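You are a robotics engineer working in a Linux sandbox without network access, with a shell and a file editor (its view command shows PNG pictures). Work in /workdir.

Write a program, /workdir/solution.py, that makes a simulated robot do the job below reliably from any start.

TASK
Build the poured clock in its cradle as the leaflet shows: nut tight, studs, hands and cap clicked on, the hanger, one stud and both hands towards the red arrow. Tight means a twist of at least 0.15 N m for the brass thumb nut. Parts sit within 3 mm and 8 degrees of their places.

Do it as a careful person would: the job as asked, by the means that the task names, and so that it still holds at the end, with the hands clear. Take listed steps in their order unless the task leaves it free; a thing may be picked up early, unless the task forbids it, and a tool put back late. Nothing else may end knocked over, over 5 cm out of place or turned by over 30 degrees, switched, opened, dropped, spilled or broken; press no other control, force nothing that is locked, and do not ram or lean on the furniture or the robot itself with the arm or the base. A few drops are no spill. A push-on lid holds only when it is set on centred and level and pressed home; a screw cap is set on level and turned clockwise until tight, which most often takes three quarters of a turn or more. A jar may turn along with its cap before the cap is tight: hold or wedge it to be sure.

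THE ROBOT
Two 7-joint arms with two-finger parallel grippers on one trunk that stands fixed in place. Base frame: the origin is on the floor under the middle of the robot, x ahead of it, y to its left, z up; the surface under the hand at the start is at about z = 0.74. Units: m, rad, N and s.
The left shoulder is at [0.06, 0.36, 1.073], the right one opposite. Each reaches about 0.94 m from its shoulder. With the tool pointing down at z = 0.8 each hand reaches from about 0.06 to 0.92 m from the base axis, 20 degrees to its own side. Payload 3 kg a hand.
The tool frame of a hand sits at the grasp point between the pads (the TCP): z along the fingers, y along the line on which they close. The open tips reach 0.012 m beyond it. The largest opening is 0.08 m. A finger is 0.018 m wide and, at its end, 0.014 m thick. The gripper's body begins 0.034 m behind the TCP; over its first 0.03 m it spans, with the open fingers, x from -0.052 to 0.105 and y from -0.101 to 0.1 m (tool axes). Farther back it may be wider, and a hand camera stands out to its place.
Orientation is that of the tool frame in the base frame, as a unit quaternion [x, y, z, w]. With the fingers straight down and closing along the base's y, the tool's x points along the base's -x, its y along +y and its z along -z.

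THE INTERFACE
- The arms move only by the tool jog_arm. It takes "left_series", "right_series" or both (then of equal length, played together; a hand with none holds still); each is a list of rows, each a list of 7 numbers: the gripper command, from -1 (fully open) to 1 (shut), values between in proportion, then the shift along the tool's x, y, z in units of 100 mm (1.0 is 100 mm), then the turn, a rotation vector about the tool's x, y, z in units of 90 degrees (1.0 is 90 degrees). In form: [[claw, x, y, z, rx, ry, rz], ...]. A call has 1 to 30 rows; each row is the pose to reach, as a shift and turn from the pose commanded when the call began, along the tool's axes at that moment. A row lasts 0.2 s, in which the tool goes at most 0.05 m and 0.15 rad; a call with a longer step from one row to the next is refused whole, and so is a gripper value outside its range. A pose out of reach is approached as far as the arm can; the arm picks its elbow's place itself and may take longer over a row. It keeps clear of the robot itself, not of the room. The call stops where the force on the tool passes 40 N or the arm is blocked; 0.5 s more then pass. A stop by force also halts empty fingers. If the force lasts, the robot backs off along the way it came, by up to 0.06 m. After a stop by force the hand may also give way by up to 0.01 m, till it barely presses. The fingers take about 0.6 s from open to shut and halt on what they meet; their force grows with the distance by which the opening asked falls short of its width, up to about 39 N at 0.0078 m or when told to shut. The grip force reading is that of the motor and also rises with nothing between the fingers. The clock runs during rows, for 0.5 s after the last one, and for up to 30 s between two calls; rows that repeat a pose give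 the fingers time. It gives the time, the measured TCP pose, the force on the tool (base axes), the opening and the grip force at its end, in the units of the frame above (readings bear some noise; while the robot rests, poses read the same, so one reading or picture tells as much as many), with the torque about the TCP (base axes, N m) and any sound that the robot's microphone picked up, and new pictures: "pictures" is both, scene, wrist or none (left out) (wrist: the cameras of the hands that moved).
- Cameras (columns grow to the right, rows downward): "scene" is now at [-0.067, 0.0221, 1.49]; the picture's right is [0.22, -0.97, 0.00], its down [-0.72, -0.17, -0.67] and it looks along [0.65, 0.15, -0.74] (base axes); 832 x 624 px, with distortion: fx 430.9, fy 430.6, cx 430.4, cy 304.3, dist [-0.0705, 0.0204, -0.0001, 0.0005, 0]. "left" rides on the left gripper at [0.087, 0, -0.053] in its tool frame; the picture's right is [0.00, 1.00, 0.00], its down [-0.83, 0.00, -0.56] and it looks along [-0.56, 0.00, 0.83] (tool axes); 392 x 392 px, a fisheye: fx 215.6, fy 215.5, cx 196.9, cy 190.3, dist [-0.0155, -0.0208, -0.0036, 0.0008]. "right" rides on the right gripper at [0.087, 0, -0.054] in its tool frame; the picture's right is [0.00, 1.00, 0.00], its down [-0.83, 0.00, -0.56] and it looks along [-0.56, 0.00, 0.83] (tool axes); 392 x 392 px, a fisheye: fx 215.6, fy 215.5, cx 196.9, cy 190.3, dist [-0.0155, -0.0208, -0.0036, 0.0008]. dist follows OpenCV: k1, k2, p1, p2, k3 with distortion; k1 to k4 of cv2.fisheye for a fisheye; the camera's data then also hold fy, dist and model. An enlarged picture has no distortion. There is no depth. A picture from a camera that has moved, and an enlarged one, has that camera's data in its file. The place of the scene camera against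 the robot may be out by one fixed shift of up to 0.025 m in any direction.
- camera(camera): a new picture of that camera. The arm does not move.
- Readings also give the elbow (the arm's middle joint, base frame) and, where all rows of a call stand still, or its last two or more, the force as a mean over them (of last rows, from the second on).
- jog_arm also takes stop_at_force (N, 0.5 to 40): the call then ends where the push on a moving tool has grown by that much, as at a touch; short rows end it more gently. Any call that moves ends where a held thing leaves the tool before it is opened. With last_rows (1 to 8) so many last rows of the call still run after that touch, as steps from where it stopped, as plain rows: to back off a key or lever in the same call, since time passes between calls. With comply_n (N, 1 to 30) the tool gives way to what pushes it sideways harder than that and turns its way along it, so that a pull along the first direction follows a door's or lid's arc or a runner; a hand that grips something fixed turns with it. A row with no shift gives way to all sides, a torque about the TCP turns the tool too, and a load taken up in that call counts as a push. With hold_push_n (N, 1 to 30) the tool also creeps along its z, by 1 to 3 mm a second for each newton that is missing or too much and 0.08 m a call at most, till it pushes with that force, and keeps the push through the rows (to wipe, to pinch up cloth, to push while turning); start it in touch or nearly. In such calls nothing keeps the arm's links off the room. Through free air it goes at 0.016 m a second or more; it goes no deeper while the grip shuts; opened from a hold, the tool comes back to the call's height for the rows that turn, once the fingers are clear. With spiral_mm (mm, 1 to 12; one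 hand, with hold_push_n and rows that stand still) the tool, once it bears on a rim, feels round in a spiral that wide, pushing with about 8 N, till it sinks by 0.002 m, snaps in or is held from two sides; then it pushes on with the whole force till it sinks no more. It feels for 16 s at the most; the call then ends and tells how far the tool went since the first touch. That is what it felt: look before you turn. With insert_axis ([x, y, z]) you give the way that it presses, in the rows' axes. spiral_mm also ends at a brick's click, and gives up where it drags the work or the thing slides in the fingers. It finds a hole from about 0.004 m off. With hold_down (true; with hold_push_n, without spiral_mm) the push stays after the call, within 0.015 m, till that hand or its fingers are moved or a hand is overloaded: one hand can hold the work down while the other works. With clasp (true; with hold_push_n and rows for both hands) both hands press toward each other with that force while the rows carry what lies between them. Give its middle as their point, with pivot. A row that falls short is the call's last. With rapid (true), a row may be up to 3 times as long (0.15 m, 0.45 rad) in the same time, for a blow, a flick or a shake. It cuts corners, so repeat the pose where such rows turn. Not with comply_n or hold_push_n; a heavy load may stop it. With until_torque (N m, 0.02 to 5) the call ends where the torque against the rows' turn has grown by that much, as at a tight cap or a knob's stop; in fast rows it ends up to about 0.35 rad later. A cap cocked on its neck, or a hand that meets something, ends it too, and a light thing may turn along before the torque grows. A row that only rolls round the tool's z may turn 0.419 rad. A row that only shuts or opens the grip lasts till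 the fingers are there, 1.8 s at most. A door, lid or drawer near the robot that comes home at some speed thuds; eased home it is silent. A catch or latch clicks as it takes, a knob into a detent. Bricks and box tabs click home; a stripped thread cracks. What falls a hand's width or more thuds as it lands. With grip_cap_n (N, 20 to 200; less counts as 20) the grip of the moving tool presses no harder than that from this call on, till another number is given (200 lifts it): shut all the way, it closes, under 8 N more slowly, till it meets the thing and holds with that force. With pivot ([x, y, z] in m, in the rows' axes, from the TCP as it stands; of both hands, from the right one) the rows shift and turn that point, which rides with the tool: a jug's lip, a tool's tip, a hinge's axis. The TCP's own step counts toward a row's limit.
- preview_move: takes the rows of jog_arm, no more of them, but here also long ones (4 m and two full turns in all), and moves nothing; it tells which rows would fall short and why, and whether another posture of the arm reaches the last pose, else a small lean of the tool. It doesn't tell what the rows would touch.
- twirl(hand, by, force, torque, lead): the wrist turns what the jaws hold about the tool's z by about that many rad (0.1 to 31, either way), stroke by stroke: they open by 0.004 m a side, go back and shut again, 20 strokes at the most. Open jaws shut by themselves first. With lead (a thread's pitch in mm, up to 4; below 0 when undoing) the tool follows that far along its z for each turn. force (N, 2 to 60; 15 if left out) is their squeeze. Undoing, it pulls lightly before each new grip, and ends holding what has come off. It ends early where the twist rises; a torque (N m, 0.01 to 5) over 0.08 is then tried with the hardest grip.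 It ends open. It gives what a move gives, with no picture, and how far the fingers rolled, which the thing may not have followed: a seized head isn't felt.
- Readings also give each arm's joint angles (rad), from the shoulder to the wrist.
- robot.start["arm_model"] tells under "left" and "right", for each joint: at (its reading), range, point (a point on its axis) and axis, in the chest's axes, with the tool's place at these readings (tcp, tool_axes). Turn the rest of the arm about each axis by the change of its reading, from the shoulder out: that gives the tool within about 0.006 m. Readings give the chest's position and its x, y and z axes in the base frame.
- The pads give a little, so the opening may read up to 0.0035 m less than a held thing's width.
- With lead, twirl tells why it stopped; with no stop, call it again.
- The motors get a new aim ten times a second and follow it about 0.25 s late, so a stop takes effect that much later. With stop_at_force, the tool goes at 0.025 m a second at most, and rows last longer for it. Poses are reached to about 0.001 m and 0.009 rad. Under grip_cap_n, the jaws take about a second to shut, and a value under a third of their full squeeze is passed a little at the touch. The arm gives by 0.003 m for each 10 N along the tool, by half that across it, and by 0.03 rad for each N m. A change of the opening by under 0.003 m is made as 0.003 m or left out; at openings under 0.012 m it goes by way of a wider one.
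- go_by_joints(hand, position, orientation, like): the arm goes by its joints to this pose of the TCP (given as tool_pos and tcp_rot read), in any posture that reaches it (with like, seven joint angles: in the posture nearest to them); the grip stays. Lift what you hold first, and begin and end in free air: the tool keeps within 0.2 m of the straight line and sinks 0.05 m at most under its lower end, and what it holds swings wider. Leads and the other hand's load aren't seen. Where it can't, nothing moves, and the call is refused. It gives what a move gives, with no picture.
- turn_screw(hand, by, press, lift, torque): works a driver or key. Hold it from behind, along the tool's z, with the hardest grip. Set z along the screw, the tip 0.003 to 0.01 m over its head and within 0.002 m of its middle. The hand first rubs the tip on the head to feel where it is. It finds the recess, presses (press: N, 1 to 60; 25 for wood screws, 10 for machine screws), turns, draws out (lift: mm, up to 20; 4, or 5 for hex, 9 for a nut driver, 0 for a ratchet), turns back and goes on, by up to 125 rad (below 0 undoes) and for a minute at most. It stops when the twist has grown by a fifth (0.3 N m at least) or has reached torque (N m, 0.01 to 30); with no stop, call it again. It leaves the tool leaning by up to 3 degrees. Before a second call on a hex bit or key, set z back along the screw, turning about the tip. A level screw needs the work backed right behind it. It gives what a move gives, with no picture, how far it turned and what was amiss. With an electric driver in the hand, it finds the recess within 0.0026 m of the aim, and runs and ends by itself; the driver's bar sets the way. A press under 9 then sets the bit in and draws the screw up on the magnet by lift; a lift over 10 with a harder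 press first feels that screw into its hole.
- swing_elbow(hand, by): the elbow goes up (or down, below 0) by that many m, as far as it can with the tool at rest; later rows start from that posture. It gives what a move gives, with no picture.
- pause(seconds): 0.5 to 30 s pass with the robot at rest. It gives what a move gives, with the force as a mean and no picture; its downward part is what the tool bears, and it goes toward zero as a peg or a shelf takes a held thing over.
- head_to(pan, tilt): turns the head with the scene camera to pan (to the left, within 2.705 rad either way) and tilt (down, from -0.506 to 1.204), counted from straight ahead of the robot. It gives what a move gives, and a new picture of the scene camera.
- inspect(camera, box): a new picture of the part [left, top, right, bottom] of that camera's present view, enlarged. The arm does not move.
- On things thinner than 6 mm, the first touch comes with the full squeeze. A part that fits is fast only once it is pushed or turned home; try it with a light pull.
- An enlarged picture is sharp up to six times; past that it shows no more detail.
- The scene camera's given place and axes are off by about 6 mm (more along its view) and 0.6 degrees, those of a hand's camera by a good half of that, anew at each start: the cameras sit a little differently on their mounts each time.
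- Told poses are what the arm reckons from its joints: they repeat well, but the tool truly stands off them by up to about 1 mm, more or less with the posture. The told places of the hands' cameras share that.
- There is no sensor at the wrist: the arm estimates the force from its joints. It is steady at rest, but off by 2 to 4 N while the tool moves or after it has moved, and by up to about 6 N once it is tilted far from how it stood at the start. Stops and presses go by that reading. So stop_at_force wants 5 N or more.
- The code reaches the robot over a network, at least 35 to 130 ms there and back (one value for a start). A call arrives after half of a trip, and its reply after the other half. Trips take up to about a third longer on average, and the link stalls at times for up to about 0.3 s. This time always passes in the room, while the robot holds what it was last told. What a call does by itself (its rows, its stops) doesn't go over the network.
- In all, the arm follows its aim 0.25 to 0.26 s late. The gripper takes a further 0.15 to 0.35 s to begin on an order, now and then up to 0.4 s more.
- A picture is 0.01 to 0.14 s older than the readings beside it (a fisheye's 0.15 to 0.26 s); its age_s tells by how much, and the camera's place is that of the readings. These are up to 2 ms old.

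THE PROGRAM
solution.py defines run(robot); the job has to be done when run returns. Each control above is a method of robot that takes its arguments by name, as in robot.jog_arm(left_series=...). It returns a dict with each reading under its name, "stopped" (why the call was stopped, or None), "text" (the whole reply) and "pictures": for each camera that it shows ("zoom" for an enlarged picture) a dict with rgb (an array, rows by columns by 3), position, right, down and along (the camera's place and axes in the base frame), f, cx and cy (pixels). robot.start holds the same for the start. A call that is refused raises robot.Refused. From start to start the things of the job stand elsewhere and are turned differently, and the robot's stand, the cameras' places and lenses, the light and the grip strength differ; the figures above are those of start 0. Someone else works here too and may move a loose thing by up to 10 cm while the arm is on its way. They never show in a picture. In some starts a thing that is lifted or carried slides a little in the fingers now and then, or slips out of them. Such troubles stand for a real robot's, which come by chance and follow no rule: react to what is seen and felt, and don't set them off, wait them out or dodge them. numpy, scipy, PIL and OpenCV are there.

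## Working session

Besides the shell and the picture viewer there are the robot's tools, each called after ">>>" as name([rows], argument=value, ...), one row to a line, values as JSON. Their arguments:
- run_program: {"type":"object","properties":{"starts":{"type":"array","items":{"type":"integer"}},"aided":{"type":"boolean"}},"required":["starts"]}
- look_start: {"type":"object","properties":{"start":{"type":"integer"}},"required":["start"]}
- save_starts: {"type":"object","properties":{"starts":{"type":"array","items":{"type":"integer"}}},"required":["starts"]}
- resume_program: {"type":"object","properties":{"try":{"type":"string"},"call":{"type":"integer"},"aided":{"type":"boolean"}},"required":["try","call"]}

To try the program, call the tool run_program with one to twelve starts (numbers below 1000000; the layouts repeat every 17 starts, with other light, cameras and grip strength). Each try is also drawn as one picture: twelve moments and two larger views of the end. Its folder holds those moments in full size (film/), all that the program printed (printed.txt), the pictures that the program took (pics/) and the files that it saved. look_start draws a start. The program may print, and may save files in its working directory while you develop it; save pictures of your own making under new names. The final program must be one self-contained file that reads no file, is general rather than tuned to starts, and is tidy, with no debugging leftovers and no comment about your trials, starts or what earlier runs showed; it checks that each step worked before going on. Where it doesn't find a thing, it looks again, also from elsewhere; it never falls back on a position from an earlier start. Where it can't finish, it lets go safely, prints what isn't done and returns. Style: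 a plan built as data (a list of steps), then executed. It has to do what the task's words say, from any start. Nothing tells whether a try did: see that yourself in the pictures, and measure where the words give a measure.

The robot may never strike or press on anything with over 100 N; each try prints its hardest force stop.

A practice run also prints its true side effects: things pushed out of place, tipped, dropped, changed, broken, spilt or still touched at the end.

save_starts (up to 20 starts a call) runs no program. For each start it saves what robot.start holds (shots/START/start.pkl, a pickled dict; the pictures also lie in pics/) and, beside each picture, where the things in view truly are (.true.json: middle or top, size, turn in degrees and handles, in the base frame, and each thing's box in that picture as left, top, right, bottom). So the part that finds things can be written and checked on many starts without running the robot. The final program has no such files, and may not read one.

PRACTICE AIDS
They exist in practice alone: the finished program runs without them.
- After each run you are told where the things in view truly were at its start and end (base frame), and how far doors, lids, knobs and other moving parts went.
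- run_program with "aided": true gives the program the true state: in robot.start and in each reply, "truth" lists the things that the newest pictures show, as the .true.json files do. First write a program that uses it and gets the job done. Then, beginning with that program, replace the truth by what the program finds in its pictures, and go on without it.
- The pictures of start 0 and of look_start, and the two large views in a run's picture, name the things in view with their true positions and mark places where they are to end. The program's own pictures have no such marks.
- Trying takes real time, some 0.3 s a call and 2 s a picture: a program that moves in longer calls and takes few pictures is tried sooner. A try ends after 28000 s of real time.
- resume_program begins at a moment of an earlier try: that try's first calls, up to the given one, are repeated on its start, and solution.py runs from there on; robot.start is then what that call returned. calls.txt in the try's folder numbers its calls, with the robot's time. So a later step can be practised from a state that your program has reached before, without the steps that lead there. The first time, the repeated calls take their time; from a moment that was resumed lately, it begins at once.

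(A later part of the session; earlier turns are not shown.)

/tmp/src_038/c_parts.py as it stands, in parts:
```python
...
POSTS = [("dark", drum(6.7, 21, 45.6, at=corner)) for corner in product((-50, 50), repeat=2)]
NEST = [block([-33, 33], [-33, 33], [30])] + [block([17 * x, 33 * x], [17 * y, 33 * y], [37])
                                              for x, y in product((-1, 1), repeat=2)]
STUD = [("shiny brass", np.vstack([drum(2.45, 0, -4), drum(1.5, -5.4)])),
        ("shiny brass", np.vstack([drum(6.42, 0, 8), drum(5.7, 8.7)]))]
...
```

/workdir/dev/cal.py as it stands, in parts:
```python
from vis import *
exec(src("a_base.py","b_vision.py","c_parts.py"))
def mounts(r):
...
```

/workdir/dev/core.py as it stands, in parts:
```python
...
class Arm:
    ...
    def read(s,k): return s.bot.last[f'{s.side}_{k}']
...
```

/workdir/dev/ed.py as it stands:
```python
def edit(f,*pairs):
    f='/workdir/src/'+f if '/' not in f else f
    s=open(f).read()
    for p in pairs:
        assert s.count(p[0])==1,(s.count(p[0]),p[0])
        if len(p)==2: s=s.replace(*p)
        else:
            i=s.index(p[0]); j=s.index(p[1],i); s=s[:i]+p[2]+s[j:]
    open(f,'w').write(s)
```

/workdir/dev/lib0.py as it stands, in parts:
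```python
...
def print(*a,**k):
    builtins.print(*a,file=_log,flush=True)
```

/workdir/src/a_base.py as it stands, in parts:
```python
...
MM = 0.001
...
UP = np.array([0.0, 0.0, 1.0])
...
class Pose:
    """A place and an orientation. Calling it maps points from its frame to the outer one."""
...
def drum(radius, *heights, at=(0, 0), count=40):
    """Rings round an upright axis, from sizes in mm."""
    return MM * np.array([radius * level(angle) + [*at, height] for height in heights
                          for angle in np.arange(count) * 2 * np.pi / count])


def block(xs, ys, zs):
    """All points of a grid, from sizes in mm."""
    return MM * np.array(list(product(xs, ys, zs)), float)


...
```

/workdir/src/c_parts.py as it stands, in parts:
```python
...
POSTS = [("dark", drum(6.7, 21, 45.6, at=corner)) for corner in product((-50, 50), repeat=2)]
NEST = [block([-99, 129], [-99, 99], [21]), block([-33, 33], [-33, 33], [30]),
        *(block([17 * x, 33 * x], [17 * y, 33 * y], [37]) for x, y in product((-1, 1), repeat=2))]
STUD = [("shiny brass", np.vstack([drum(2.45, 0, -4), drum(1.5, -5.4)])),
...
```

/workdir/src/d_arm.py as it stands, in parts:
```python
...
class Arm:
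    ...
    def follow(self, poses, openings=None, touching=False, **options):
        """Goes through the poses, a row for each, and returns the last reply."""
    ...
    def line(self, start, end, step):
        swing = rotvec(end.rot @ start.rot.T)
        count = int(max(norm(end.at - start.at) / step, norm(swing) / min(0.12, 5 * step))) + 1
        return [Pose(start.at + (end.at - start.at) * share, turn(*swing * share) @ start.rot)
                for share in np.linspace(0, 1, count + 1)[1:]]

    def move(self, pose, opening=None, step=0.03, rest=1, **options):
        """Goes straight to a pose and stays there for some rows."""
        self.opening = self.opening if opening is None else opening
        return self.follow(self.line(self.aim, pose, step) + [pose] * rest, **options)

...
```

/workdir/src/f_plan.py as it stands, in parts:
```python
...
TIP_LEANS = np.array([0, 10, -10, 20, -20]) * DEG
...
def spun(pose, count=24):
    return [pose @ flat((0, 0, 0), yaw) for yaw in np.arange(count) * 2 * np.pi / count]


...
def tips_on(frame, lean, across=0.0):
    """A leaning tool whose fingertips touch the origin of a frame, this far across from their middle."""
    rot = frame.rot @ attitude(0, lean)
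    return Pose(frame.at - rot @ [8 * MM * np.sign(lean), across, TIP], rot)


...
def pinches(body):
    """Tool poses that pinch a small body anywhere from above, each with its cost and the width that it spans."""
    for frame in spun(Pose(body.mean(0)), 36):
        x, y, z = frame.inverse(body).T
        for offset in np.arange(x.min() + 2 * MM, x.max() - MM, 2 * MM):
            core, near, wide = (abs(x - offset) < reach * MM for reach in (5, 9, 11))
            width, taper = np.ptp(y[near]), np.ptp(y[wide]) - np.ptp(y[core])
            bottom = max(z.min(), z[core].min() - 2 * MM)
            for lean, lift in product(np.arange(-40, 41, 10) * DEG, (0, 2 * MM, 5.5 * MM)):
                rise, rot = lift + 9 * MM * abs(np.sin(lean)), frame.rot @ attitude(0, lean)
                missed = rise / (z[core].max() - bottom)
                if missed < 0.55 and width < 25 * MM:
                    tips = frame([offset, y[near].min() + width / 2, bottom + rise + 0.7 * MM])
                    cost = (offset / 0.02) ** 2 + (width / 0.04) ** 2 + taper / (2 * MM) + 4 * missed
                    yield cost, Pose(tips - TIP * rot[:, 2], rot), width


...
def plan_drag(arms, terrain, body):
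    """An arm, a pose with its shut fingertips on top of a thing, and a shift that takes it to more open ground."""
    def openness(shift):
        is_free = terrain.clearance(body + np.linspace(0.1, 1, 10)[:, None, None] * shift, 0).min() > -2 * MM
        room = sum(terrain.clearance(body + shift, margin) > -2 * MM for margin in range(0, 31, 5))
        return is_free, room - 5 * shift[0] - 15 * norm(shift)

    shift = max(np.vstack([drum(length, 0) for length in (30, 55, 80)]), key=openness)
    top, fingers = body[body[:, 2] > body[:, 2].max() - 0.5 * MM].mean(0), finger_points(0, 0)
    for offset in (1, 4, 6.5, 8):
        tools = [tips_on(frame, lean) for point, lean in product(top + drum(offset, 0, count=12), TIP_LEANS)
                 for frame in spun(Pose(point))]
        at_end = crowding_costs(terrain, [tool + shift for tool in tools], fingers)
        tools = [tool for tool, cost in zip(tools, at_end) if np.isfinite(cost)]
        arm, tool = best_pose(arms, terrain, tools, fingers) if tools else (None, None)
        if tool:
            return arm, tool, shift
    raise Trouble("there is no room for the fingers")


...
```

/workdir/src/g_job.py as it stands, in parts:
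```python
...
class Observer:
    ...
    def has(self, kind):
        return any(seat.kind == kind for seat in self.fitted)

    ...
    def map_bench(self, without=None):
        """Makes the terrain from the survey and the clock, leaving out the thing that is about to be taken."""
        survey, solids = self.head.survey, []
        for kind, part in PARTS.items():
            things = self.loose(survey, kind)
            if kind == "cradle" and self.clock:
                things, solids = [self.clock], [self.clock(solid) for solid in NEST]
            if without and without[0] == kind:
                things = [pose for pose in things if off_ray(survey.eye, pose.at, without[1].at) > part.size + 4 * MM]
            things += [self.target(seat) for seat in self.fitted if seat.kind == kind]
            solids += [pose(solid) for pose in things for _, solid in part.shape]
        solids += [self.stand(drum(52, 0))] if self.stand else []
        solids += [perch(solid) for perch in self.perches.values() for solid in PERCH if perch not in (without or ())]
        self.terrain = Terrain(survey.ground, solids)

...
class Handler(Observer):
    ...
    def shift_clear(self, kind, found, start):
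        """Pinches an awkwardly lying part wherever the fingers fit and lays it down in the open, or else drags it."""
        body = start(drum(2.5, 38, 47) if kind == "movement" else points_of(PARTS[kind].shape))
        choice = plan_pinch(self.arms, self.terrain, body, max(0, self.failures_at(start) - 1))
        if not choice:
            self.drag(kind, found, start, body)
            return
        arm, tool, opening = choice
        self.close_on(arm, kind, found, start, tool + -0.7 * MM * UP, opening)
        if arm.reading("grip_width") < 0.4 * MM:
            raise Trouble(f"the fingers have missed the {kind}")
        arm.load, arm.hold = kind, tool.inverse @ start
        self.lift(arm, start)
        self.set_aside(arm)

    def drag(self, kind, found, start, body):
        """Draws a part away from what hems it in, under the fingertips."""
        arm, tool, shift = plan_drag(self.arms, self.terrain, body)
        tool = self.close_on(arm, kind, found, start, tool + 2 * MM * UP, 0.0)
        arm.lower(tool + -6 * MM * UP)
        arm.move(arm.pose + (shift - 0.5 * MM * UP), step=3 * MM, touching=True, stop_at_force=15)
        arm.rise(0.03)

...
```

View /tmp/m.png

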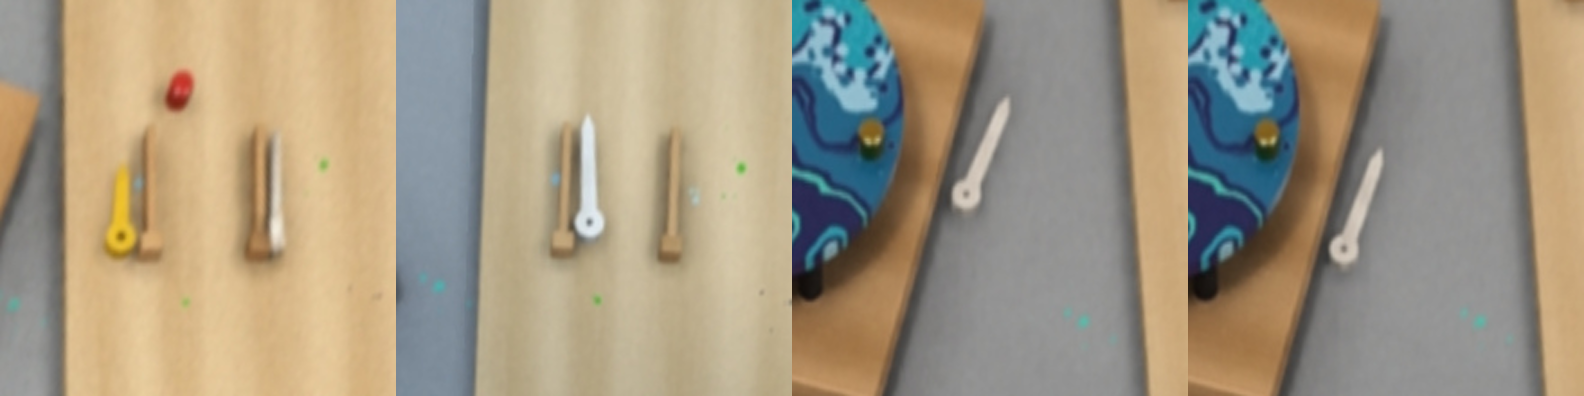

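```bash
cd /workdir/dev; cat > t60.py <<'EOF'
from ed import edit
edit('c_parts.py',
('''NEST = [block([-99, 129], [-99, 99], [21]), block([-33, 33], [-33, 33], [30]),
        *(block([17 * x, 33 * x], [17 * y, 33 * y], [37]) for x, y in product((-1, 1), repeat=2))]''',
'''NEST = [block([-33, 33], [-33, 33], [30])] + [block([17 * x, 33 * x], [17 * y, 33 * y], [37])
                                              for x, y in product((-1, 1), repeat=2)]
DECK = [block([-99, 129], [-99, 99], [21])]  # the base's top within its bevel, where small parts may come to lie'''))
edit('g_job.py',
('''[self.clock(solid) for solid in NEST]''','''[self.clock(solid) for solid in (DECK if self.has("face") else NEST)]'''),
('''        if not choice:
            self.drag(''','''        if not choice or kind.endswith("hand") and self.attempt % 3 == 2:
            self.drag('''),
('''        arm.move(arm.pose + (shift - 0.5 * MM * UP), step=3 * MM, touching=True, stop_at_force=15)
''','''        start = arm.pose + -2 * MM * UP
        arm.follow([start] * 2 + arm.line(start, start + shift, 3 * MM), touching=True, stop_at_force=20)
'''))
edit('f_plan.py',
('''if missed < 0.55 and width < 25 * MM:''','''if missed < 0.55 and width < 25 * MM and taper < 3 * MM:'''),
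('''    for offset in (1, 4, 6.5, 8):
        tools = [tips_on(frame, lean) for point, lean in product(top + drum(offset, 0, count=12), TIP_LEANS)
                 for frame in spun(Pose(point))]
''','''    for offset in range(1, 14, 3):
        tools = [tips_on(frame, 0) for point in top + drum(offset, 0, count=24) for frame in spun(Pose(point), 36)]
'''))
EOF
python3 t60.py; cd ..; dev/mk 9 6 090_start444 9; grep -A7 "DROP white" runs/090_start444/log.txt | cut -c1-60;  grep -A7 "DROP white" runs/090_start443/log.txt | cut -c1-60
```

```text
=== step 9 at call 708 real 1887s: white hand clicked on, to the arrow
   DROP white hand at [709.5 -53.1 832.8] hd 43 ln 0 rl 0
>>> white hand clicked on, to the arrow: the white hand was 
728 1993s let_go<recover r [709.5 -53.1 832.8] hd 43 ln 0 rl
729 1994s rise<let_go r [709.6 -53.  864.1] hd 43 ln 0 rl 0 
730 2001s travel<park r [ 386.5 -489.8  995. ] hd -9 ln -0 r
731 2003s travel<park r [ 340.1 -499.6 1008.2] hd -15 ln -0 
   survey fac:[719 76] stu:[727 143],[686 6],[774 55],[639 9
   TRUE white[742, -58, 742]y-23t0
   DROP white hand at [631.3 -70.4 841.1] hd 27 ln 0 rl -0
>>> white hand clicked on, to the arrow: the white hand was 
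703 1728s let_go<recover r [631.7 -69.8 841.1] hd 27 ln 0 rl
704 1730s rise<let_go r [631.3 -70.3 871.5] hd 27 ln 0 rl -0
705 1736s travel<park r [ 353.6 -495.5 1004.8] hd -14 ln 0 r
706 1738s travel<park r [ 339.9 -499.6 1009.4] hd -15 ln 0 r
   survey fac:[638 149] nut:[663 160] stu:[658 83],[596 210]
   TRUE white[651, -96, 751]y1t0
```

```bash
cd /workdir; grep -m1 -A5 "missed the white" runs/090_start444/log.txt | cut -c1-60
```

```text
>>> white hand clicked on, to the arrow: the fingers have mi
818 2204s let_go<recover r [762.9 -72.  752.5] hd 100 ln 0 r
819 2206s rise<let_go r [762.9 -71.5 781.8] hd 100 ln 0 rl 0
820 2212s travel<park r [ 388.4 -492.7  990.9] hd -4 ln -0 r
821 2214s travel<park r [ 340.1 -500.3 1009.8] hd -15 ln 0 r
   survey fac:[719 76] stu:[773 55],[727 144],[639 96],[686 
```

>>> resume_program(try="090_start444", call=821, aided=true)

```text
start 444: the program ran to its end; ended at 2623 s after 165 calls; force stops 3, the hardest at 40 N; side effects: none; picture: runs/091_start444/film.png
truly, at the start (base frame, m): clock cradle middle [0.724, 0.07, 0.763], turned -105.0 degrees; black clock movement middle [0.605, 0.279, 0.773], turned 64.0 degrees; poured clock face middle [0.76, 0.345, 0.782], turned -85.0 degrees; brass thumb nut middle [0.632, -0.375, 0.75], turned -14.0 degrees; brass hour stud middle [0.74, -0.202, 0.756], turned 3.0 degrees; short yellow hand middle [0.675, -0.189, 0.759], turned -86.0 degrees; long white hand middle [0.689, -0.248, 0.759], turned -86.0 degrees; clock face board middle [0.71, 0.341, 0.759], turned -85.0 degrees; clock hand board middle [0.718, -0.251, 0.749], turned -86.0 degrees
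truly, at the end (base frame, m): clock cradle middle [0.725, 0.07, 0.763], turned -105.0 degrees; black clock movement middle [0.72, 0.073, 0.794], turned -105.0 degrees; poured clock face middle [0.712, 0.075, 0.789], turned -107.0 degrees; brass thumb nut middle [0.711, 0.075, 0.796], turned 149.0 degrees; brass hour stud middle [0.78, 0.054, 0.794], turned 15.0 degrees; brass hour stud middle [0.691, 0.007, 0.794], turned 130.0 degrees; brass hour stud middle [0.732, 0.142, 0.794], turned -74.0 degrees; brass hour stud middle [0.644, 0.095, 0.794], turned -42.0 degrees; short yellow hand middle [0.728, 0.07, 0.805], turned -106.0 degrees; long white hand middle [0.737, 0.068, 0.811], turned -105.0 degrees
white hand clicked on, to the arrow: the white hand does not come within reach of its place
The clock is built.
```

```bash
cd /workdir; dev/lg 091_start444 9 9 | cut -c1-125 | grep "identify\|drag\|>>>\|route.*cost\|stopped" | head -24; grep -c . runs/091_start444/log.txt; grep "passed\|40 N" runs/091_start444/log.txt | cut -c1-120 | head -3; dev/mk 9 6 090_start443 9
```

```text
 obs0 fitted<identify s0.94 [688.5 -36.3 740.8] y-10.8 t0.3 d[4.8 0.4 -7.2] || white[715, -42, 742]y-11t0 stud[691, 6, 794]y-
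725 2257s lower<drag r [687,-42.9 756.9] hd 80 ln 0 rl 0 F[-1,-1,1] w0.0 TOUCH
726 2259s drag<shift_clear r [685.8 -43.7 757.2] hd 80 ln 0 rl 0 F[-1,0,0] w3.5 stopped in row 4 (right hand): the force on t
 obs4 fitted<identify s0.92 [688.8 -36.2 740.4] y-10.9 t0.1 d[5.1 0.1 -7.6] || white[715, -42, 742]y-11t0 stud[691, 6, 794]y-
748 2316s lower<drag r [687.2 -43.2 756.9] hd 80 ln 0 rl 0 F[0,0,0] w0.0 TOUCH
749 2317s drag<shift_clear r [687.6 -43.1 756.9] hd 80 ln 0 rl 0 F[0,-1,0] w0.0 stopped in row 3 (right hand): the force on t
 obs8 fitted<identify s0.91 [688.9 -36.2 740.8] y-10.8 t0.3 d[5.4 0.4 -7.2] || white[715, -41, 742]y-11t0 stud[691, 6, 794]y-
770 2369s lower<drag r [682,-43,757] hd 80 ln 0 rl 0 F[0,0,0] w0.0 TOUCH
771 2369s drag<shift_clear r [682.2 -43.1 757.1] hd 80 ln 0 rl 0 F[0,-2,0] w2.0 stopped in row 2 (right hand): the force on t
 obs12 fitted<identify s0.90 [689.3 -36.2 740.8] y-11.3 t0.3 d[5.3 0.2 -7.2] || white[715, -42, 742]y-11t0 stud[691, 6, 794]y
792 2422s lower<drag r [682.7 -43.1 756.7] hd 80 ln 0 rl 0 F[1,-2,-1] w0.0 TOUCH
793 2427s drag<shift_clear r [634.7 -67.2 756.9] hd 80 ln 0 rl 0 F[2,0,3] w0.0 
>>> white hand clicked on, to the arrow: the white hand does not come within reach of its place
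 obs16 fitted<identify s0.87 [645.5 -58.2 741.4] y-11.3 t0.5 d[5.3 0.9 -6.6] || white[672, -64, 742]y-11t0 cradle[725, 70, 76
 obs20 fitted<identify s0.89 [459.6 1,740.5] y96.5 t0.3 d[4.4 0.7 -7.5] || white[457, 27, 742]y96t0 face[711, 74, 789]y-17t0
 route 0.2s right cost 2.15 mid [-4,0,11] pick [460.1 -3.1 753,] hd 97 ln 0 rl 0 place [707.3 75.2 823.7] hd -15 ln 0 rl 0
>>> The clock is built.
175
726 2259s drag<shift_clear r [685.8 -43.7 757.2] hd 80 ln -0 rl 0 F[-1.  0. -0.] w3.5 stopped in row 4 (right hand): the
749 2317s drag<shift_clear r [687.6 -43.1 756.9] hd 80 ln -0 rl -0 F[-0. -1. -0.] w0.0 stopped in row 3 (right hand): th
771 2369s drag<shift_clear r [682.2 -43.1 757.1] hd 80 ln -0 rl -0 F[-0. -2.  0.] w2.0 stopped in row 2 (right hand): th
=== step 9 at call 681 real 1546s: white hand clicked on, to the arrow
```

>>> resume_program(try="090_start443", call=706, aided=true)

```text
start 443: the program ran to its end; ended at 1920 s after 72 calls; force stops 0; side effects: none; picture: runs/092_start443/film.png
truly, at the start (base frame, m): clock cradle middle [0.645, 0.154, 0.763], turned -64.0 degrees; black clock movement middle [0.381, 0.333, 0.764], turned 19.0 degrees; poured clock face middle [0.728, 0.45, 0.782], turned -90.0 degrees; brass thumb nut middle [0.571, -0.244, 0.753], turned 12.0 degrees; brass hour stud middle [0.72, -0.219, 0.756], turned -16.0 degrees; brass hour stud middle [0.697, -0.051, 0.756], turned 0.0 degrees; brass hour stud middle [0.616, -0.249, 0.756], turned 145.0 degrees; brass hour stud middle [0.74, -0.299, 0.746], turned 28.0 degrees; short yellow hand middle [0.634, -0.082, 0.759], turned -92.0 degrees; long white hand middle [0.641, -0.142, 0.759], turned -92.0 degrees; red centre cap middle [0.842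, -0.233, 0.744], turned 88.0 degrees; clock hand board middle [0.669, -0.148, 0.749], turned -92.0 degrees; clock leaflet middle [0.941, 0.169, 0.873], turned -90.0 degrees; clock face board middle [0.678, 0.45, 0.759], turned -90.0 degrees
truly, at the end (base frame, m): clock cradle middle [0.646, 0.154, 0.763], turned -64.0 degrees; black clock movement middle [0.641, 0.152, 0.794], turned -64.0 degrees; poured clock face middle [0.633, 0.147, 0.789], turned -65.0 degrees; brass thumb nut middle [0.633, 0.148, 0.796], turned 98.0 degrees; brass hour stud middle [0.602, 0.212, 0.794], turned 14.0 degrees; brass hour stud middle [0.663, 0.083, 0.794], turned 9.0 degrees; brass hour stud middle [0.697, 0.178, 0.794], turned 43.0 degrees; brass hour stud middle [0.568, 0.117, 0.794], turned -154.0 degrees; short yellow hand middle [0.649, 0.156, 0.805], turned -64.0 degrees; long white hand middle [0.658, 0.159, 0.811], turned -64.0 degrees; clock face board middle [0.678, 0.45, 0.759], turned -90.0 degrees
The clock is built.
```

```bash
cd /workdir; sed -n 835,840p runs/091_start444/calls.txt; cat > solution.py <<'EOF'
def run(robot):
    s=robot.start
    print(s['right_tool_pos'],s['right_grip_width'],s['right_ft_force'])
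    for dz,n in ((0,3),(0.01,3),(0.01,3),(0.01,3)):
        r=robot.jog_arm(right_series=[[1,0,0,dz,0,0,0]]*n,stop_at_force=20)
        print(dz,r['stopped'],r['right_tool_pos'],r['right_grip_width'],r['right_grip_force'],r['right_ft_force'],r['right_moment'])
EOF
```

```text
835 2253.2 s jog_arm
836 2255.1 s jog_arm
837 2255.9 s jog_arm
838 2257.4 s jog_arm
839 2258.7 s jog_arm
840 2260.1 s jog_arm
```

>>> resume_program(try="091_start444", call=838)

```text
start 444: the program ran to its end; ended at 2262 s after 4 calls; force stops 0; side effects: ck minute is still touched; picture: runs/093_start444/film.png
truly, at the start (base frame, m): clock cradle middle [0.724, 0.07, 0.763], turned -105.0 degrees; black clock movement middle [0.605, 0.279, 0.773], turned 64.0 degrees; poured clock face middle [0.76, 0.345, 0.782], turned -85.0 degrees; brass thumb nut middle [0.632, -0.375, 0.75], turned -14.0 degrees; brass hour stud middle [0.74, -0.202, 0.756], turned 3.0 degrees; short yellow hand middle [0.675, -0.189, 0.759], turned -86.0 degrees; long white hand middle [0.689, -0.248, 0.759], turned -86.0 degrees; clock face board middle [0.71, 0.341, 0.759], turned -85.0 degrees; clock hand board middle [0.718, -0.251, 0.749], turned -86.0 degrees
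truly, at the end (base frame, m): clock cradle middle [0.725, 0.07, 0.763], turned -105.0 degrees; poured clock face middle [0.711, 0.074, 0.789], turned -107.0 degrees; brass thumb nut middle [0.711, 0.075, 0.796], turned 149.0 degrees; brass hour stud middle [0.779, 0.054, 0.794], turned 16.0 degrees; brass hour stud middle [0.691, 0.006, 0.794], turned 131.0 degrees; brass hour stud middle [0.732, 0.142, 0.794], turned -73.0 degrees; brass hour stud middle [0.643, 0.095, 0.794], turned -41.0 degrees; short yellow hand middle [0.728, 0.07, 0.805], turned -105.0 degrees; long white hand middle [0.715, -0.042, 0.742], turned -101.0 degrees; red centre cap middle [0.806, -0.34, 0.753], turned -164.0 degrees; clock hand board middle [0.718, -0.251, 0.749], turned -86.0 degrees; clock leaflet middle [0.993, 0.05, 0.873], turned -90.0 degrees; clock face board middle [0.71, 0.341, 0.759], turned -85.0 degrees
[0.6871, -0.0431, 0.7569] 0.0 [-0.7, -1.0, 0.7]
0 None [0.6872, -0.0431, 0.7569] 0.0 31.5 [-0.8, -1.0, 0.3] [0.1, 0.06, 0.11]
0.01 None [0.6873, -0.043, 0.7569] 0.0 30.4 [-0.7, -1.2, 2.8] [0.12, 0.07, 0.1]
0.01 None [0.6873, -0.043, 0.7569] 0.0 31.4 [-1.7, -2.0, 4.7] [0.12, 0.1, 0.1]
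0.01 None [0.6874, -0.043, 0.7569] 0.0 31.1 [-2.6, -2.4, 6.5] [0.13, 0.11, 0.11]
```

```bash
cd /workdir; grep "^726 \|^749 \|^771 " runs/091_start444/log.txt; cat > solution.py <<'EOF'
import numpy as np
def run(robot):
    d=np.array([-48,-24.])/53.7*0.03; h=np.radians(80)
    x=-(d[0]*np.cos(h)+d[1]*np.sin(h)); y=-d[0]*np.sin(h)+d[1]*np.cos(h)
    def go(rows,**k):
        r=robot.jog_arm(right_series=rows,**k)
        print(r['stopped'],r.get('heard'),r['right_tool_pos'],r['right_grip_width'],r['right_grip_force'],r['right_ft_force'],r['right_moment'])
    go([[1,0,0,0.02,0,0,0]]*2)
    for i in range(5): go([[1,x*k,y*k,0,0,0,0] for k in (0.5,1)])
    go([[1,0,0,-0.3,0,0,0]],pictures='both')
EOF
```

```text
726 2259s drag<shift_clear r [685.8 -43.7 757.2] hd 80 ln -0 rl 0 F[-1.  0. -0.] w3.5 stopped in row 4 (right hand): the force on the tool passed  
749 2317s drag<shift_clear r [687.6 -43.1 756.9] hd 80 ln -0 rl -0 F[-0. -1. -0.] w0.0 stopped in row 3 (right hand): the force on the tool passed  
771 2369s drag<shift_clear r [682.2 -43.1 757.1] hd 80 ln -0 rl -0 F[-0. -2.  0.] w2.0 stopped in row 2 (right hand): the force on the tool passed  
```

>>> resume_program(try="091_start444", call=838)

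```text
start 444: the program ran to its end; ended at 2264 s after 7 calls; force stops 0; side effects: none; picture: runs/094_start444/film.png
truly, at the start (base frame, m): clock cradle middle [0.724, 0.07, 0.763], turned -105.0 degrees; black clock movement middle [0.605, 0.279, 0.773], turned 64.0 degrees; poured clock face middle [0.76, 0.345, 0.782], turned -85.0 degrees; brass thumb nut middle [0.632, -0.375, 0.75], turned -14.0 degrees; brass hour stud middle [0.74, -0.202, 0.756], turned 3.0 degrees; short yellow hand middle [0.675, -0.189, 0.759], turned -86.0 degrees; long white hand middle [0.689, -0.248, 0.759], turned -86.0 degrees; clock face board middle [0.71, 0.341, 0.759], turned -85.0 degrees; clock hand board middle [0.718, -0.251, 0.749], turned -86.0 degrees
truly, at the end (base frame, m): clock cradle middle [0.725, 0.07, 0.763], turned -105.0 degrees; poured clock face middle [0.711, 0.074, 0.789], turned -107.0 degrees; brass thumb nut middle [0.711, 0.075, 0.796], turned 149.0 degrees; brass hour stud middle [0.779, 0.054, 0.794], turned 16.0 degrees; brass hour stud middle [0.691, 0.006, 0.794], turned 131.0 degrees; brass hour stud middle [0.732, 0.142, 0.794], turned -73.0 degrees; brass hour stud middle [0.643, 0.095, 0.794], turned -41.0 degrees; short yellow hand middle [0.728, 0.07, 0.805], turned -105.0 degrees; long white hand middle [0.712, -0.043, 0.742], turned -101.0 degrees; clock hand board middle [0.718, -0.251, 0.749], turned -86.0 degrees; clock leaflet middle [0.993, 0.05, 0.873], turned -90.0 degrees; clock face board middle [0.71, 0.341, 0.759], turned -85.0 degrees
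None None [0.6873, -0.043, 0.7569] 0.0 31.1 [-1.9, -1.9, 4.5] [0.13, 0.09, 0.1]
None None [0.6848, -0.0441, 0.7569] 0.0 30.9 [0.9, -0.2, 3.7] [0.13, 0.3, 0.04]
None None [0.6822, -0.0447, 0.7567] 0.0 30.7 [1.3, -0.8, 2.1] [0.27, 0.3, -0.05]
None None [0.6792, -0.0465, 0.7567] 0.0 30.8 [2.9, -1.0, 1.7] [0.22, 0.2, 0.04]
None None [0.6767, -0.0482, 0.7569] 0.0 30.2 [1.8, 0.6, 3.4] [0.19, 0.24, -0.02]
None None [0.6743, -0.0492, 0.7569] 0.0 30.3 [0.7, -0.8, 3.1] [0.45, 0.04, -0.15]
None None [0.6731, -0.0502, 0.7847] 0.0 31.6 [0.9, -1.3, 0.0] [0.16, 0.03, 0.0]
```

```bash
cd /workdir; cat > solution.py <<'EOF'
import numpy as np
def run(robot):
    d=np.array([-48,-24.])/53.7*0.03; h=np.radians(80)
    x=-(d[0]*np.cos(h)+d[1]*np.sin(h)); y=-d[0]*np.sin(h)+d[1]*np.cos(h)
    def go(rows,**k):
        r=robot.jog_arm(right_series=rows,**k)
        print(r['stopped'],r.get('heard'),r['right_tool_pos'],r['right_grip_width'],r['right_grip_force'],r['right_ft_force'],r['right_moment']); return r
    r=go([[1,0,0,0.02,0,0,0]]*2+[[1,x*k,y*k,0.02,0,0,0] for k in range(1,19)])
    go([[1,0,0,-0.3,0,0,0]],pictures='both')
EOF
```

```text
(no output)
```

>>> resume_program(try="091_start444", call=838)

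```text
start 444: the program ran to its end; ended at 2260 s after 2 calls; force stops 1, the hardest at 40 N; side effects: none; picture: runs/095_start444/film.png
truly, at the start (base frame, m): clock cradle middle [0.724, 0.07, 0.763], turned -105.0 degrees; black clock movement middle [0.605, 0.279, 0.773], turned 64.0 degrees; poured clock face middle [0.76, 0.345, 0.782], turned -85.0 degrees; brass thumb nut middle [0.632, -0.375, 0.75], turned -14.0 degrees; brass hour stud middle [0.74, -0.202, 0.756], turned 3.0 degrees; short yellow hand middle [0.675, -0.189, 0.759], turned -86.0 degrees; long white hand middle [0.689, -0.248, 0.759], turned -86.0 degrees; clock face board middle [0.71, 0.341, 0.759], turned -85.0 degrees; clock hand board middle [0.718, -0.251, 0.749], turned -86.0 degrees
truly, at the end (base frame, m): clock cradle middle [0.725, 0.07, 0.763], turned -105.0 degrees; poured clock face middle [0.711, 0.074, 0.789], turned -107.0 degrees; brass thumb nut middle [0.711, 0.075, 0.796], turned 149.0 degrees; brass hour stud middle [0.779, 0.054, 0.794], turned 16.0 degrees; brass hour stud middle [0.691, 0.006, 0.794], turned 131.0 degrees; brass hour stud middle [0.732, 0.142, 0.794], turned -73.0 degrees; brass hour stud middle [0.643, 0.095, 0.794], turned -41.0 degrees; short yellow hand middle [0.728, 0.07, 0.805], turned -105.0 degrees; long white hand middle [0.715, -0.042, 0.742], turned -101.0 degrees; clock hand board middle [0.718, -0.251, 0.749], turned -86.0 degrees; clock leaflet middle [0.993, 0.05, 0.873], turned -90.0 degrees; clock face board middle [0.71, 0.341, 0.759], turned -85.0 degrees
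stopped in row 4 (right hand): the force on the tool passed its limit at 40 N (the readings are from after the stop); the commanded pose is now the measured one None [0.6859, -0.0438, 0.7571] 0.0035 3.6 [-0.7, 0.0, -0.2] [0.07, -0.07, -0.08]
None None [0.6862, -0.044, 0.7866] 0.0 0.1 [0.1, -0.9, 0.5] [-0.01, 0.02, 0.07]
```

```bash
cd /workdir; python3 - <<'EOF'
s=open('solution.py').read()
s=s.replace("r=go([[1,0,0,0.02,0,0,0]]*2+[[1,x*k,y*k,0.02,0,0,0] for k in range(1,19)])","go([[1,0,0,0.02,0,0,0]]*2); go([[1,x*k,y*k,0,0,0,0] for k in range(1,19)])")
open('solution.py','w').write(s)
EOF
```

```text
(no output)
```

>>> resume_program(try="091_start444", call=838)

```text
start 444: the program ran to its end; ended at 2260 s after 3 calls; force stops 1, the hardest at 40 N; side effects: none; picture: runs/096_start444/film.png
truly, at the start (base frame, m): clock cradle middle [0.724, 0.07, 0.763], turned -105.0 degrees; black clock movement middle [0.605, 0.279, 0.773], turned 64.0 degrees; poured clock face middle [0.76, 0.345, 0.782], turned -85.0 degrees; brass thumb nut middle [0.632, -0.375, 0.75], turned -14.0 degrees; brass hour stud middle [0.74, -0.202, 0.756], turned 3.0 degrees; short yellow hand middle [0.675, -0.189, 0.759], turned -86.0 degrees; long white hand middle [0.689, -0.248, 0.759], turned -86.0 degrees; clock face board middle [0.71, 0.341, 0.759], turned -85.0 degrees; clock hand board middle [0.718, -0.251, 0.749], turned -86.0 degrees
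truly, at the end (base frame, m): clock cradle middle [0.725, 0.07, 0.763], turned -105.0 degrees; poured clock face middle [0.711, 0.074, 0.789], turned -107.0 degrees; brass thumb nut middle [0.711, 0.075, 0.796], turned 149.0 degrees; brass hour stud middle [0.779, 0.054, 0.794], turned 16.0 degrees; brass hour stud middle [0.691, 0.006, 0.794], turned 131.0 degrees; brass hour stud middle [0.732, 0.142, 0.794], turned -73.0 degrees; brass hour stud middle [0.643, 0.095, 0.794], turned -41.0 degrees; short yellow hand middle [0.728, 0.07, 0.805], turned -105.0 degrees; long white hand middle [0.715, -0.042, 0.742], turned -101.0 degrees; clock hand board middle [0.718, -0.251, 0.749], turned -86.0 degrees; clock leaflet middle [0.993, 0.05, 0.873], turned -90.0 degrees; clock face board middle [0.71, 0.341, 0.759], turned -85.0 degrees
None None [0.6873, -0.043, 0.7569] 0.0 31.1 [-1.9, -1.9, 4.5] [0.13, 0.09, 0.1]
stopped in row 2 (right hand): the force on the tool passed its limit at 40 N (the readings are from after the stop); the commanded pose is now the measured one None [0.6863, -0.0437, 0.7579] 0.0015 0.1 [0.0, -1.9, -0.6] [0.13, 0.27, -0.02]
None None [0.6862, -0.0436, 0.7864] 0.0 0.1 [1.8, -1.8, -1.2] [0.2, 0.34, -0.01]
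```

```bash
cd /workdir/dev; cat > t60.py <<'EOF'
from ed import edit
edit('g_job.py',
('''        start = arm.pose + -2 * MM * UP
        arm.follow([start] * 2 + arm.line(start, start + shift, 3 * MM), touching=True, stop_at_force=20)
''','''        arm.move(arm.pose + -1.5 * MM * UP, touching=True)
        arm.move(arm.aim + shift, step=1.5 * MM, touching=True, stop_at_force=15)
'''))
EOF
python3 t60.py; cd ..; dev/mk 9 8 090_start444 9
```

```text
=== step 9 at call 708 real 1887s: white hand clicked on, to the arrow
```

>>> resume_program(try="090_start444", call=821, aided=true)

```text
start 444: the program ran to its end; ended at 2431 s after 92 calls; force stops 1, the hardest at 40 N; side effects: none; picture: runs/097_start444/film.png
truly, at the start (base frame, m): clock cradle middle [0.724, 0.07, 0.763], turned -105.0 degrees; black clock movement middle [0.605, 0.279, 0.773], turned 64.0 degrees; poured clock face middle [0.76, 0.345, 0.782], turned -85.0 degrees; brass thumb nut middle [0.632, -0.375, 0.75], turned -14.0 degrees; brass hour stud middle [0.74, -0.202, 0.756], turned 3.0 degrees; short yellow hand middle [0.675, -0.189, 0.759], turned -86.0 degrees; long white hand middle [0.689, -0.248, 0.759], turned -86.0 degrees; clock face board middle [0.71, 0.341, 0.759], turned -85.0 degrees; clock hand board middle [0.718, -0.251, 0.749], turned -86.0 degrees
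truly, at the end (base frame, m): clock cradle middle [0.725, 0.07, 0.763], turned -105.0 degrees; black clock movement middle [0.72, 0.072, 0.794], turned -105.0 degrees; poured clock face middle [0.712, 0.074, 0.789], turned -107.0 degrees; brass thumb nut middle [0.711, 0.074, 0.796], turned 149.0 degrees; brass hour stud middle [0.779, 0.054, 0.794], turned 15.0 degrees; brass hour stud middle [0.691, 0.006, 0.794], turned 130.0 degrees; brass hour stud middle [0.732, 0.142, 0.794], turned -73.0 degrees; brass hour stud middle [0.644, 0.095, 0.794], turned -42.0 degrees; short yellow hand middle [0.728, 0.07, 0.805], turned -106.0 degrees; long white hand middle [0.737, 0.067, 0.811], turned -106.0 degrees; red centre cap middle [0.806, -0.34, 0.753], turned -164.0 degrees
The clock is built.
```

```bash
cd /workdir; rm -rf dev/backup/src_098; cp -r src dev/backup/src_098; dev/mk final; python3 -m py_compile solution.py && rm -rf __pycache__; awk 'length>120' solution.py; grep -n "dev only\|truth\|pickle\|open(" solution.py; wc -l solution.py; diff -r dev/backup/src_084 src; python3 -m pyflakes solution.py 2>/dev/null | head; echo $((447%17)) $((328%17))
```

```text
2006 solution.py
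diff -r dev/backup/src_084/c_parts.py src/c_parts.py
38a39
> DECK = [block([-99, 129], [-99, 99], [21])]  # the base's top within its bevel, where small parts may come to lie
diff -r dev/backup/src_084/e_survey.py src/e_survey.py
92c92
<         self.tops = np.where(hulls(closed(brown | self.blue, 9), 12000), 18, 9 * boards) * MM  # what bears a thing
---
>         self.tops = np.where(hulls(closed(brown | self.blue, 9), 12000), 21, 9 * boards) * MM  # what bears a thing
diff -r dev/backup/src_084/f_plan.py src/f_plan.py
80c80
<             for lean, lift in product(TIP_LEANS, (0, 2 * MM, 5.5 * MM)):
---
>             for lean, lift in product(np.arange(-40, 41, 10) * DEG, (0, 2 * MM, 5.5 * MM)):
83c83
<                 if missed < 0.55 and width < WIDEST - GAP:
---
>                 if missed < 0.55 and width < 25 * MM and taper < 3 * MM:
90c90
<     """An arm, a tool pose and an opening to take a thing anyhow. The jitter varies the choice between tries."""
---
>     """An arm, a tool pose and an opening to take a thing anyhow, or None. The jitter varies the choice."""
96,98c96,115
<     for _, arm, tool, opening in sorted(options, key=lambda option: option[0]):
<         if arm.reaches(tool):
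<             return arm, tool, opening
---
>     options.sort(key=lambda option: option[0])
>     return next(((arm, tool, opening) for _, arm, tool, opening in options if arm.reaches(tool)), None)
> 
> 
> def plan_drag(arms, terrain, body):
>     """An arm, a pose with its shut fingertips on top of a thing, and a shift that takes it to more open ground."""
>     def openness(shift):
>         is_free = terrain.clearance(body + np.linspace(0.1, 1, 10)[:, None, None] * shift, 0).min() > -2 * MM
>         room = sum(terrain.clearance(body + shift, margin) > -2 * MM for margin in range(0, 31, 5))
>         return is_free, room - 5 * shift[0] - 15 * norm(shift)
> 
>     shift = max(np.vstack([drum(length, 0) for length in (30, 55, 80)]), key=openness)
>     top, fingers = body[body[:, 2] > body[:, 2].max() - 0.5 * MM].mean(0), finger_points(0, 0)
>     for offset in range(1, 14, 3):
>         tools = [tips_on(frame, 0) for point in top + drum(offset, 0, count=24) for frame in spun(Pose(point), 36)]
>         at_end = crowding_costs(terrain, [tool + shift for tool in tools], fingers)
>         tools = [tool for tool, cost in zip(tools, at_end) if np.isfinite(cost)]
>         arm, tool = best_pose(arms, terrain, tools, fingers) if tools else (None, None)
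>         if tool:
>             return arm, tool, shift
diff -r dev/backup/src_084/g_job.py src/g_job.py
174c174
<                 things, solids = [self.clock], [self.clock(solid) for solid in NEST]
---
>                 things, solids = [self.clock], [self.clock(solid) for solid in (DECK if self.has("face") else NEST)]
454c454
<         """Pinches an awkwardly lying part wherever the fingers fit, and lays it down where there is room."""
---
>         """Pinches an awkwardly lying part wherever the fingers fit and lays it down in the open, or else drags it."""
456c456,460
<         arm, tool, opening = plan_pinch(self.arms, self.terrain, body, max(0, self.failures_at(start) - 1))
---
>         choice = plan_pinch(self.arms, self.terrain, body, max(0, self.failures_at(start) - 1))
>         if not choice or kind.endswith("hand") and self.attempt % 3 == 2:
>             self.drag(kind, found, start, body)
>             return
>         arm, tool, opening = choice
463a468,476
>     def drag(self, kind, found, start, body):
>         """Draws a part away from what hems it in, under the fingertips."""
>         arm, tool, shift = plan_drag(self.arms, self.terrain, body)
>         tool = self.close_on(arm, kind, found, start, tool + 2 * MM * UP, 0.0)
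>         arm.lower(tool + -6 * MM * UP)
>         arm.move(arm.pose + -1.5 * MM * UP, touching=True)
>         arm.move(arm.aim + shift, step=1.5 * MM, touching=True, stop_at_force=15)
>         arm.rise(0.03)
> 
492,494c505,507
<         for face in self.loose(self.head.survey, "face"):
<             away = (start.at - face.at) * [1, 1, 0]
<             if 0.08 < norm(away) < 0.135 and start.at[2] < TABLE + 12 * MM:
---
>         for face in [self.clock + POST_TOP * UP] if self.has("face") else self.loose(self.head.survey, "face"):
>             away = min((start(PARTS[arm.load].bulk) - face.at) * [1, 1, 0], key=norm)
>             if norm(away) < 0.1 and start.at[2] < face.at[2] - 10 * MM:
496c509
<                 arm.move(arm.aim + (0.145 / norm(away) - 1) * away, step=4 * MM, touching=True, stop_at_force=8)
---
>                 arm.move(arm.aim + (0.11 / norm(away) - 1) * away, step=4 * MM, touching=True, stop_at_force=8)
5 5
```

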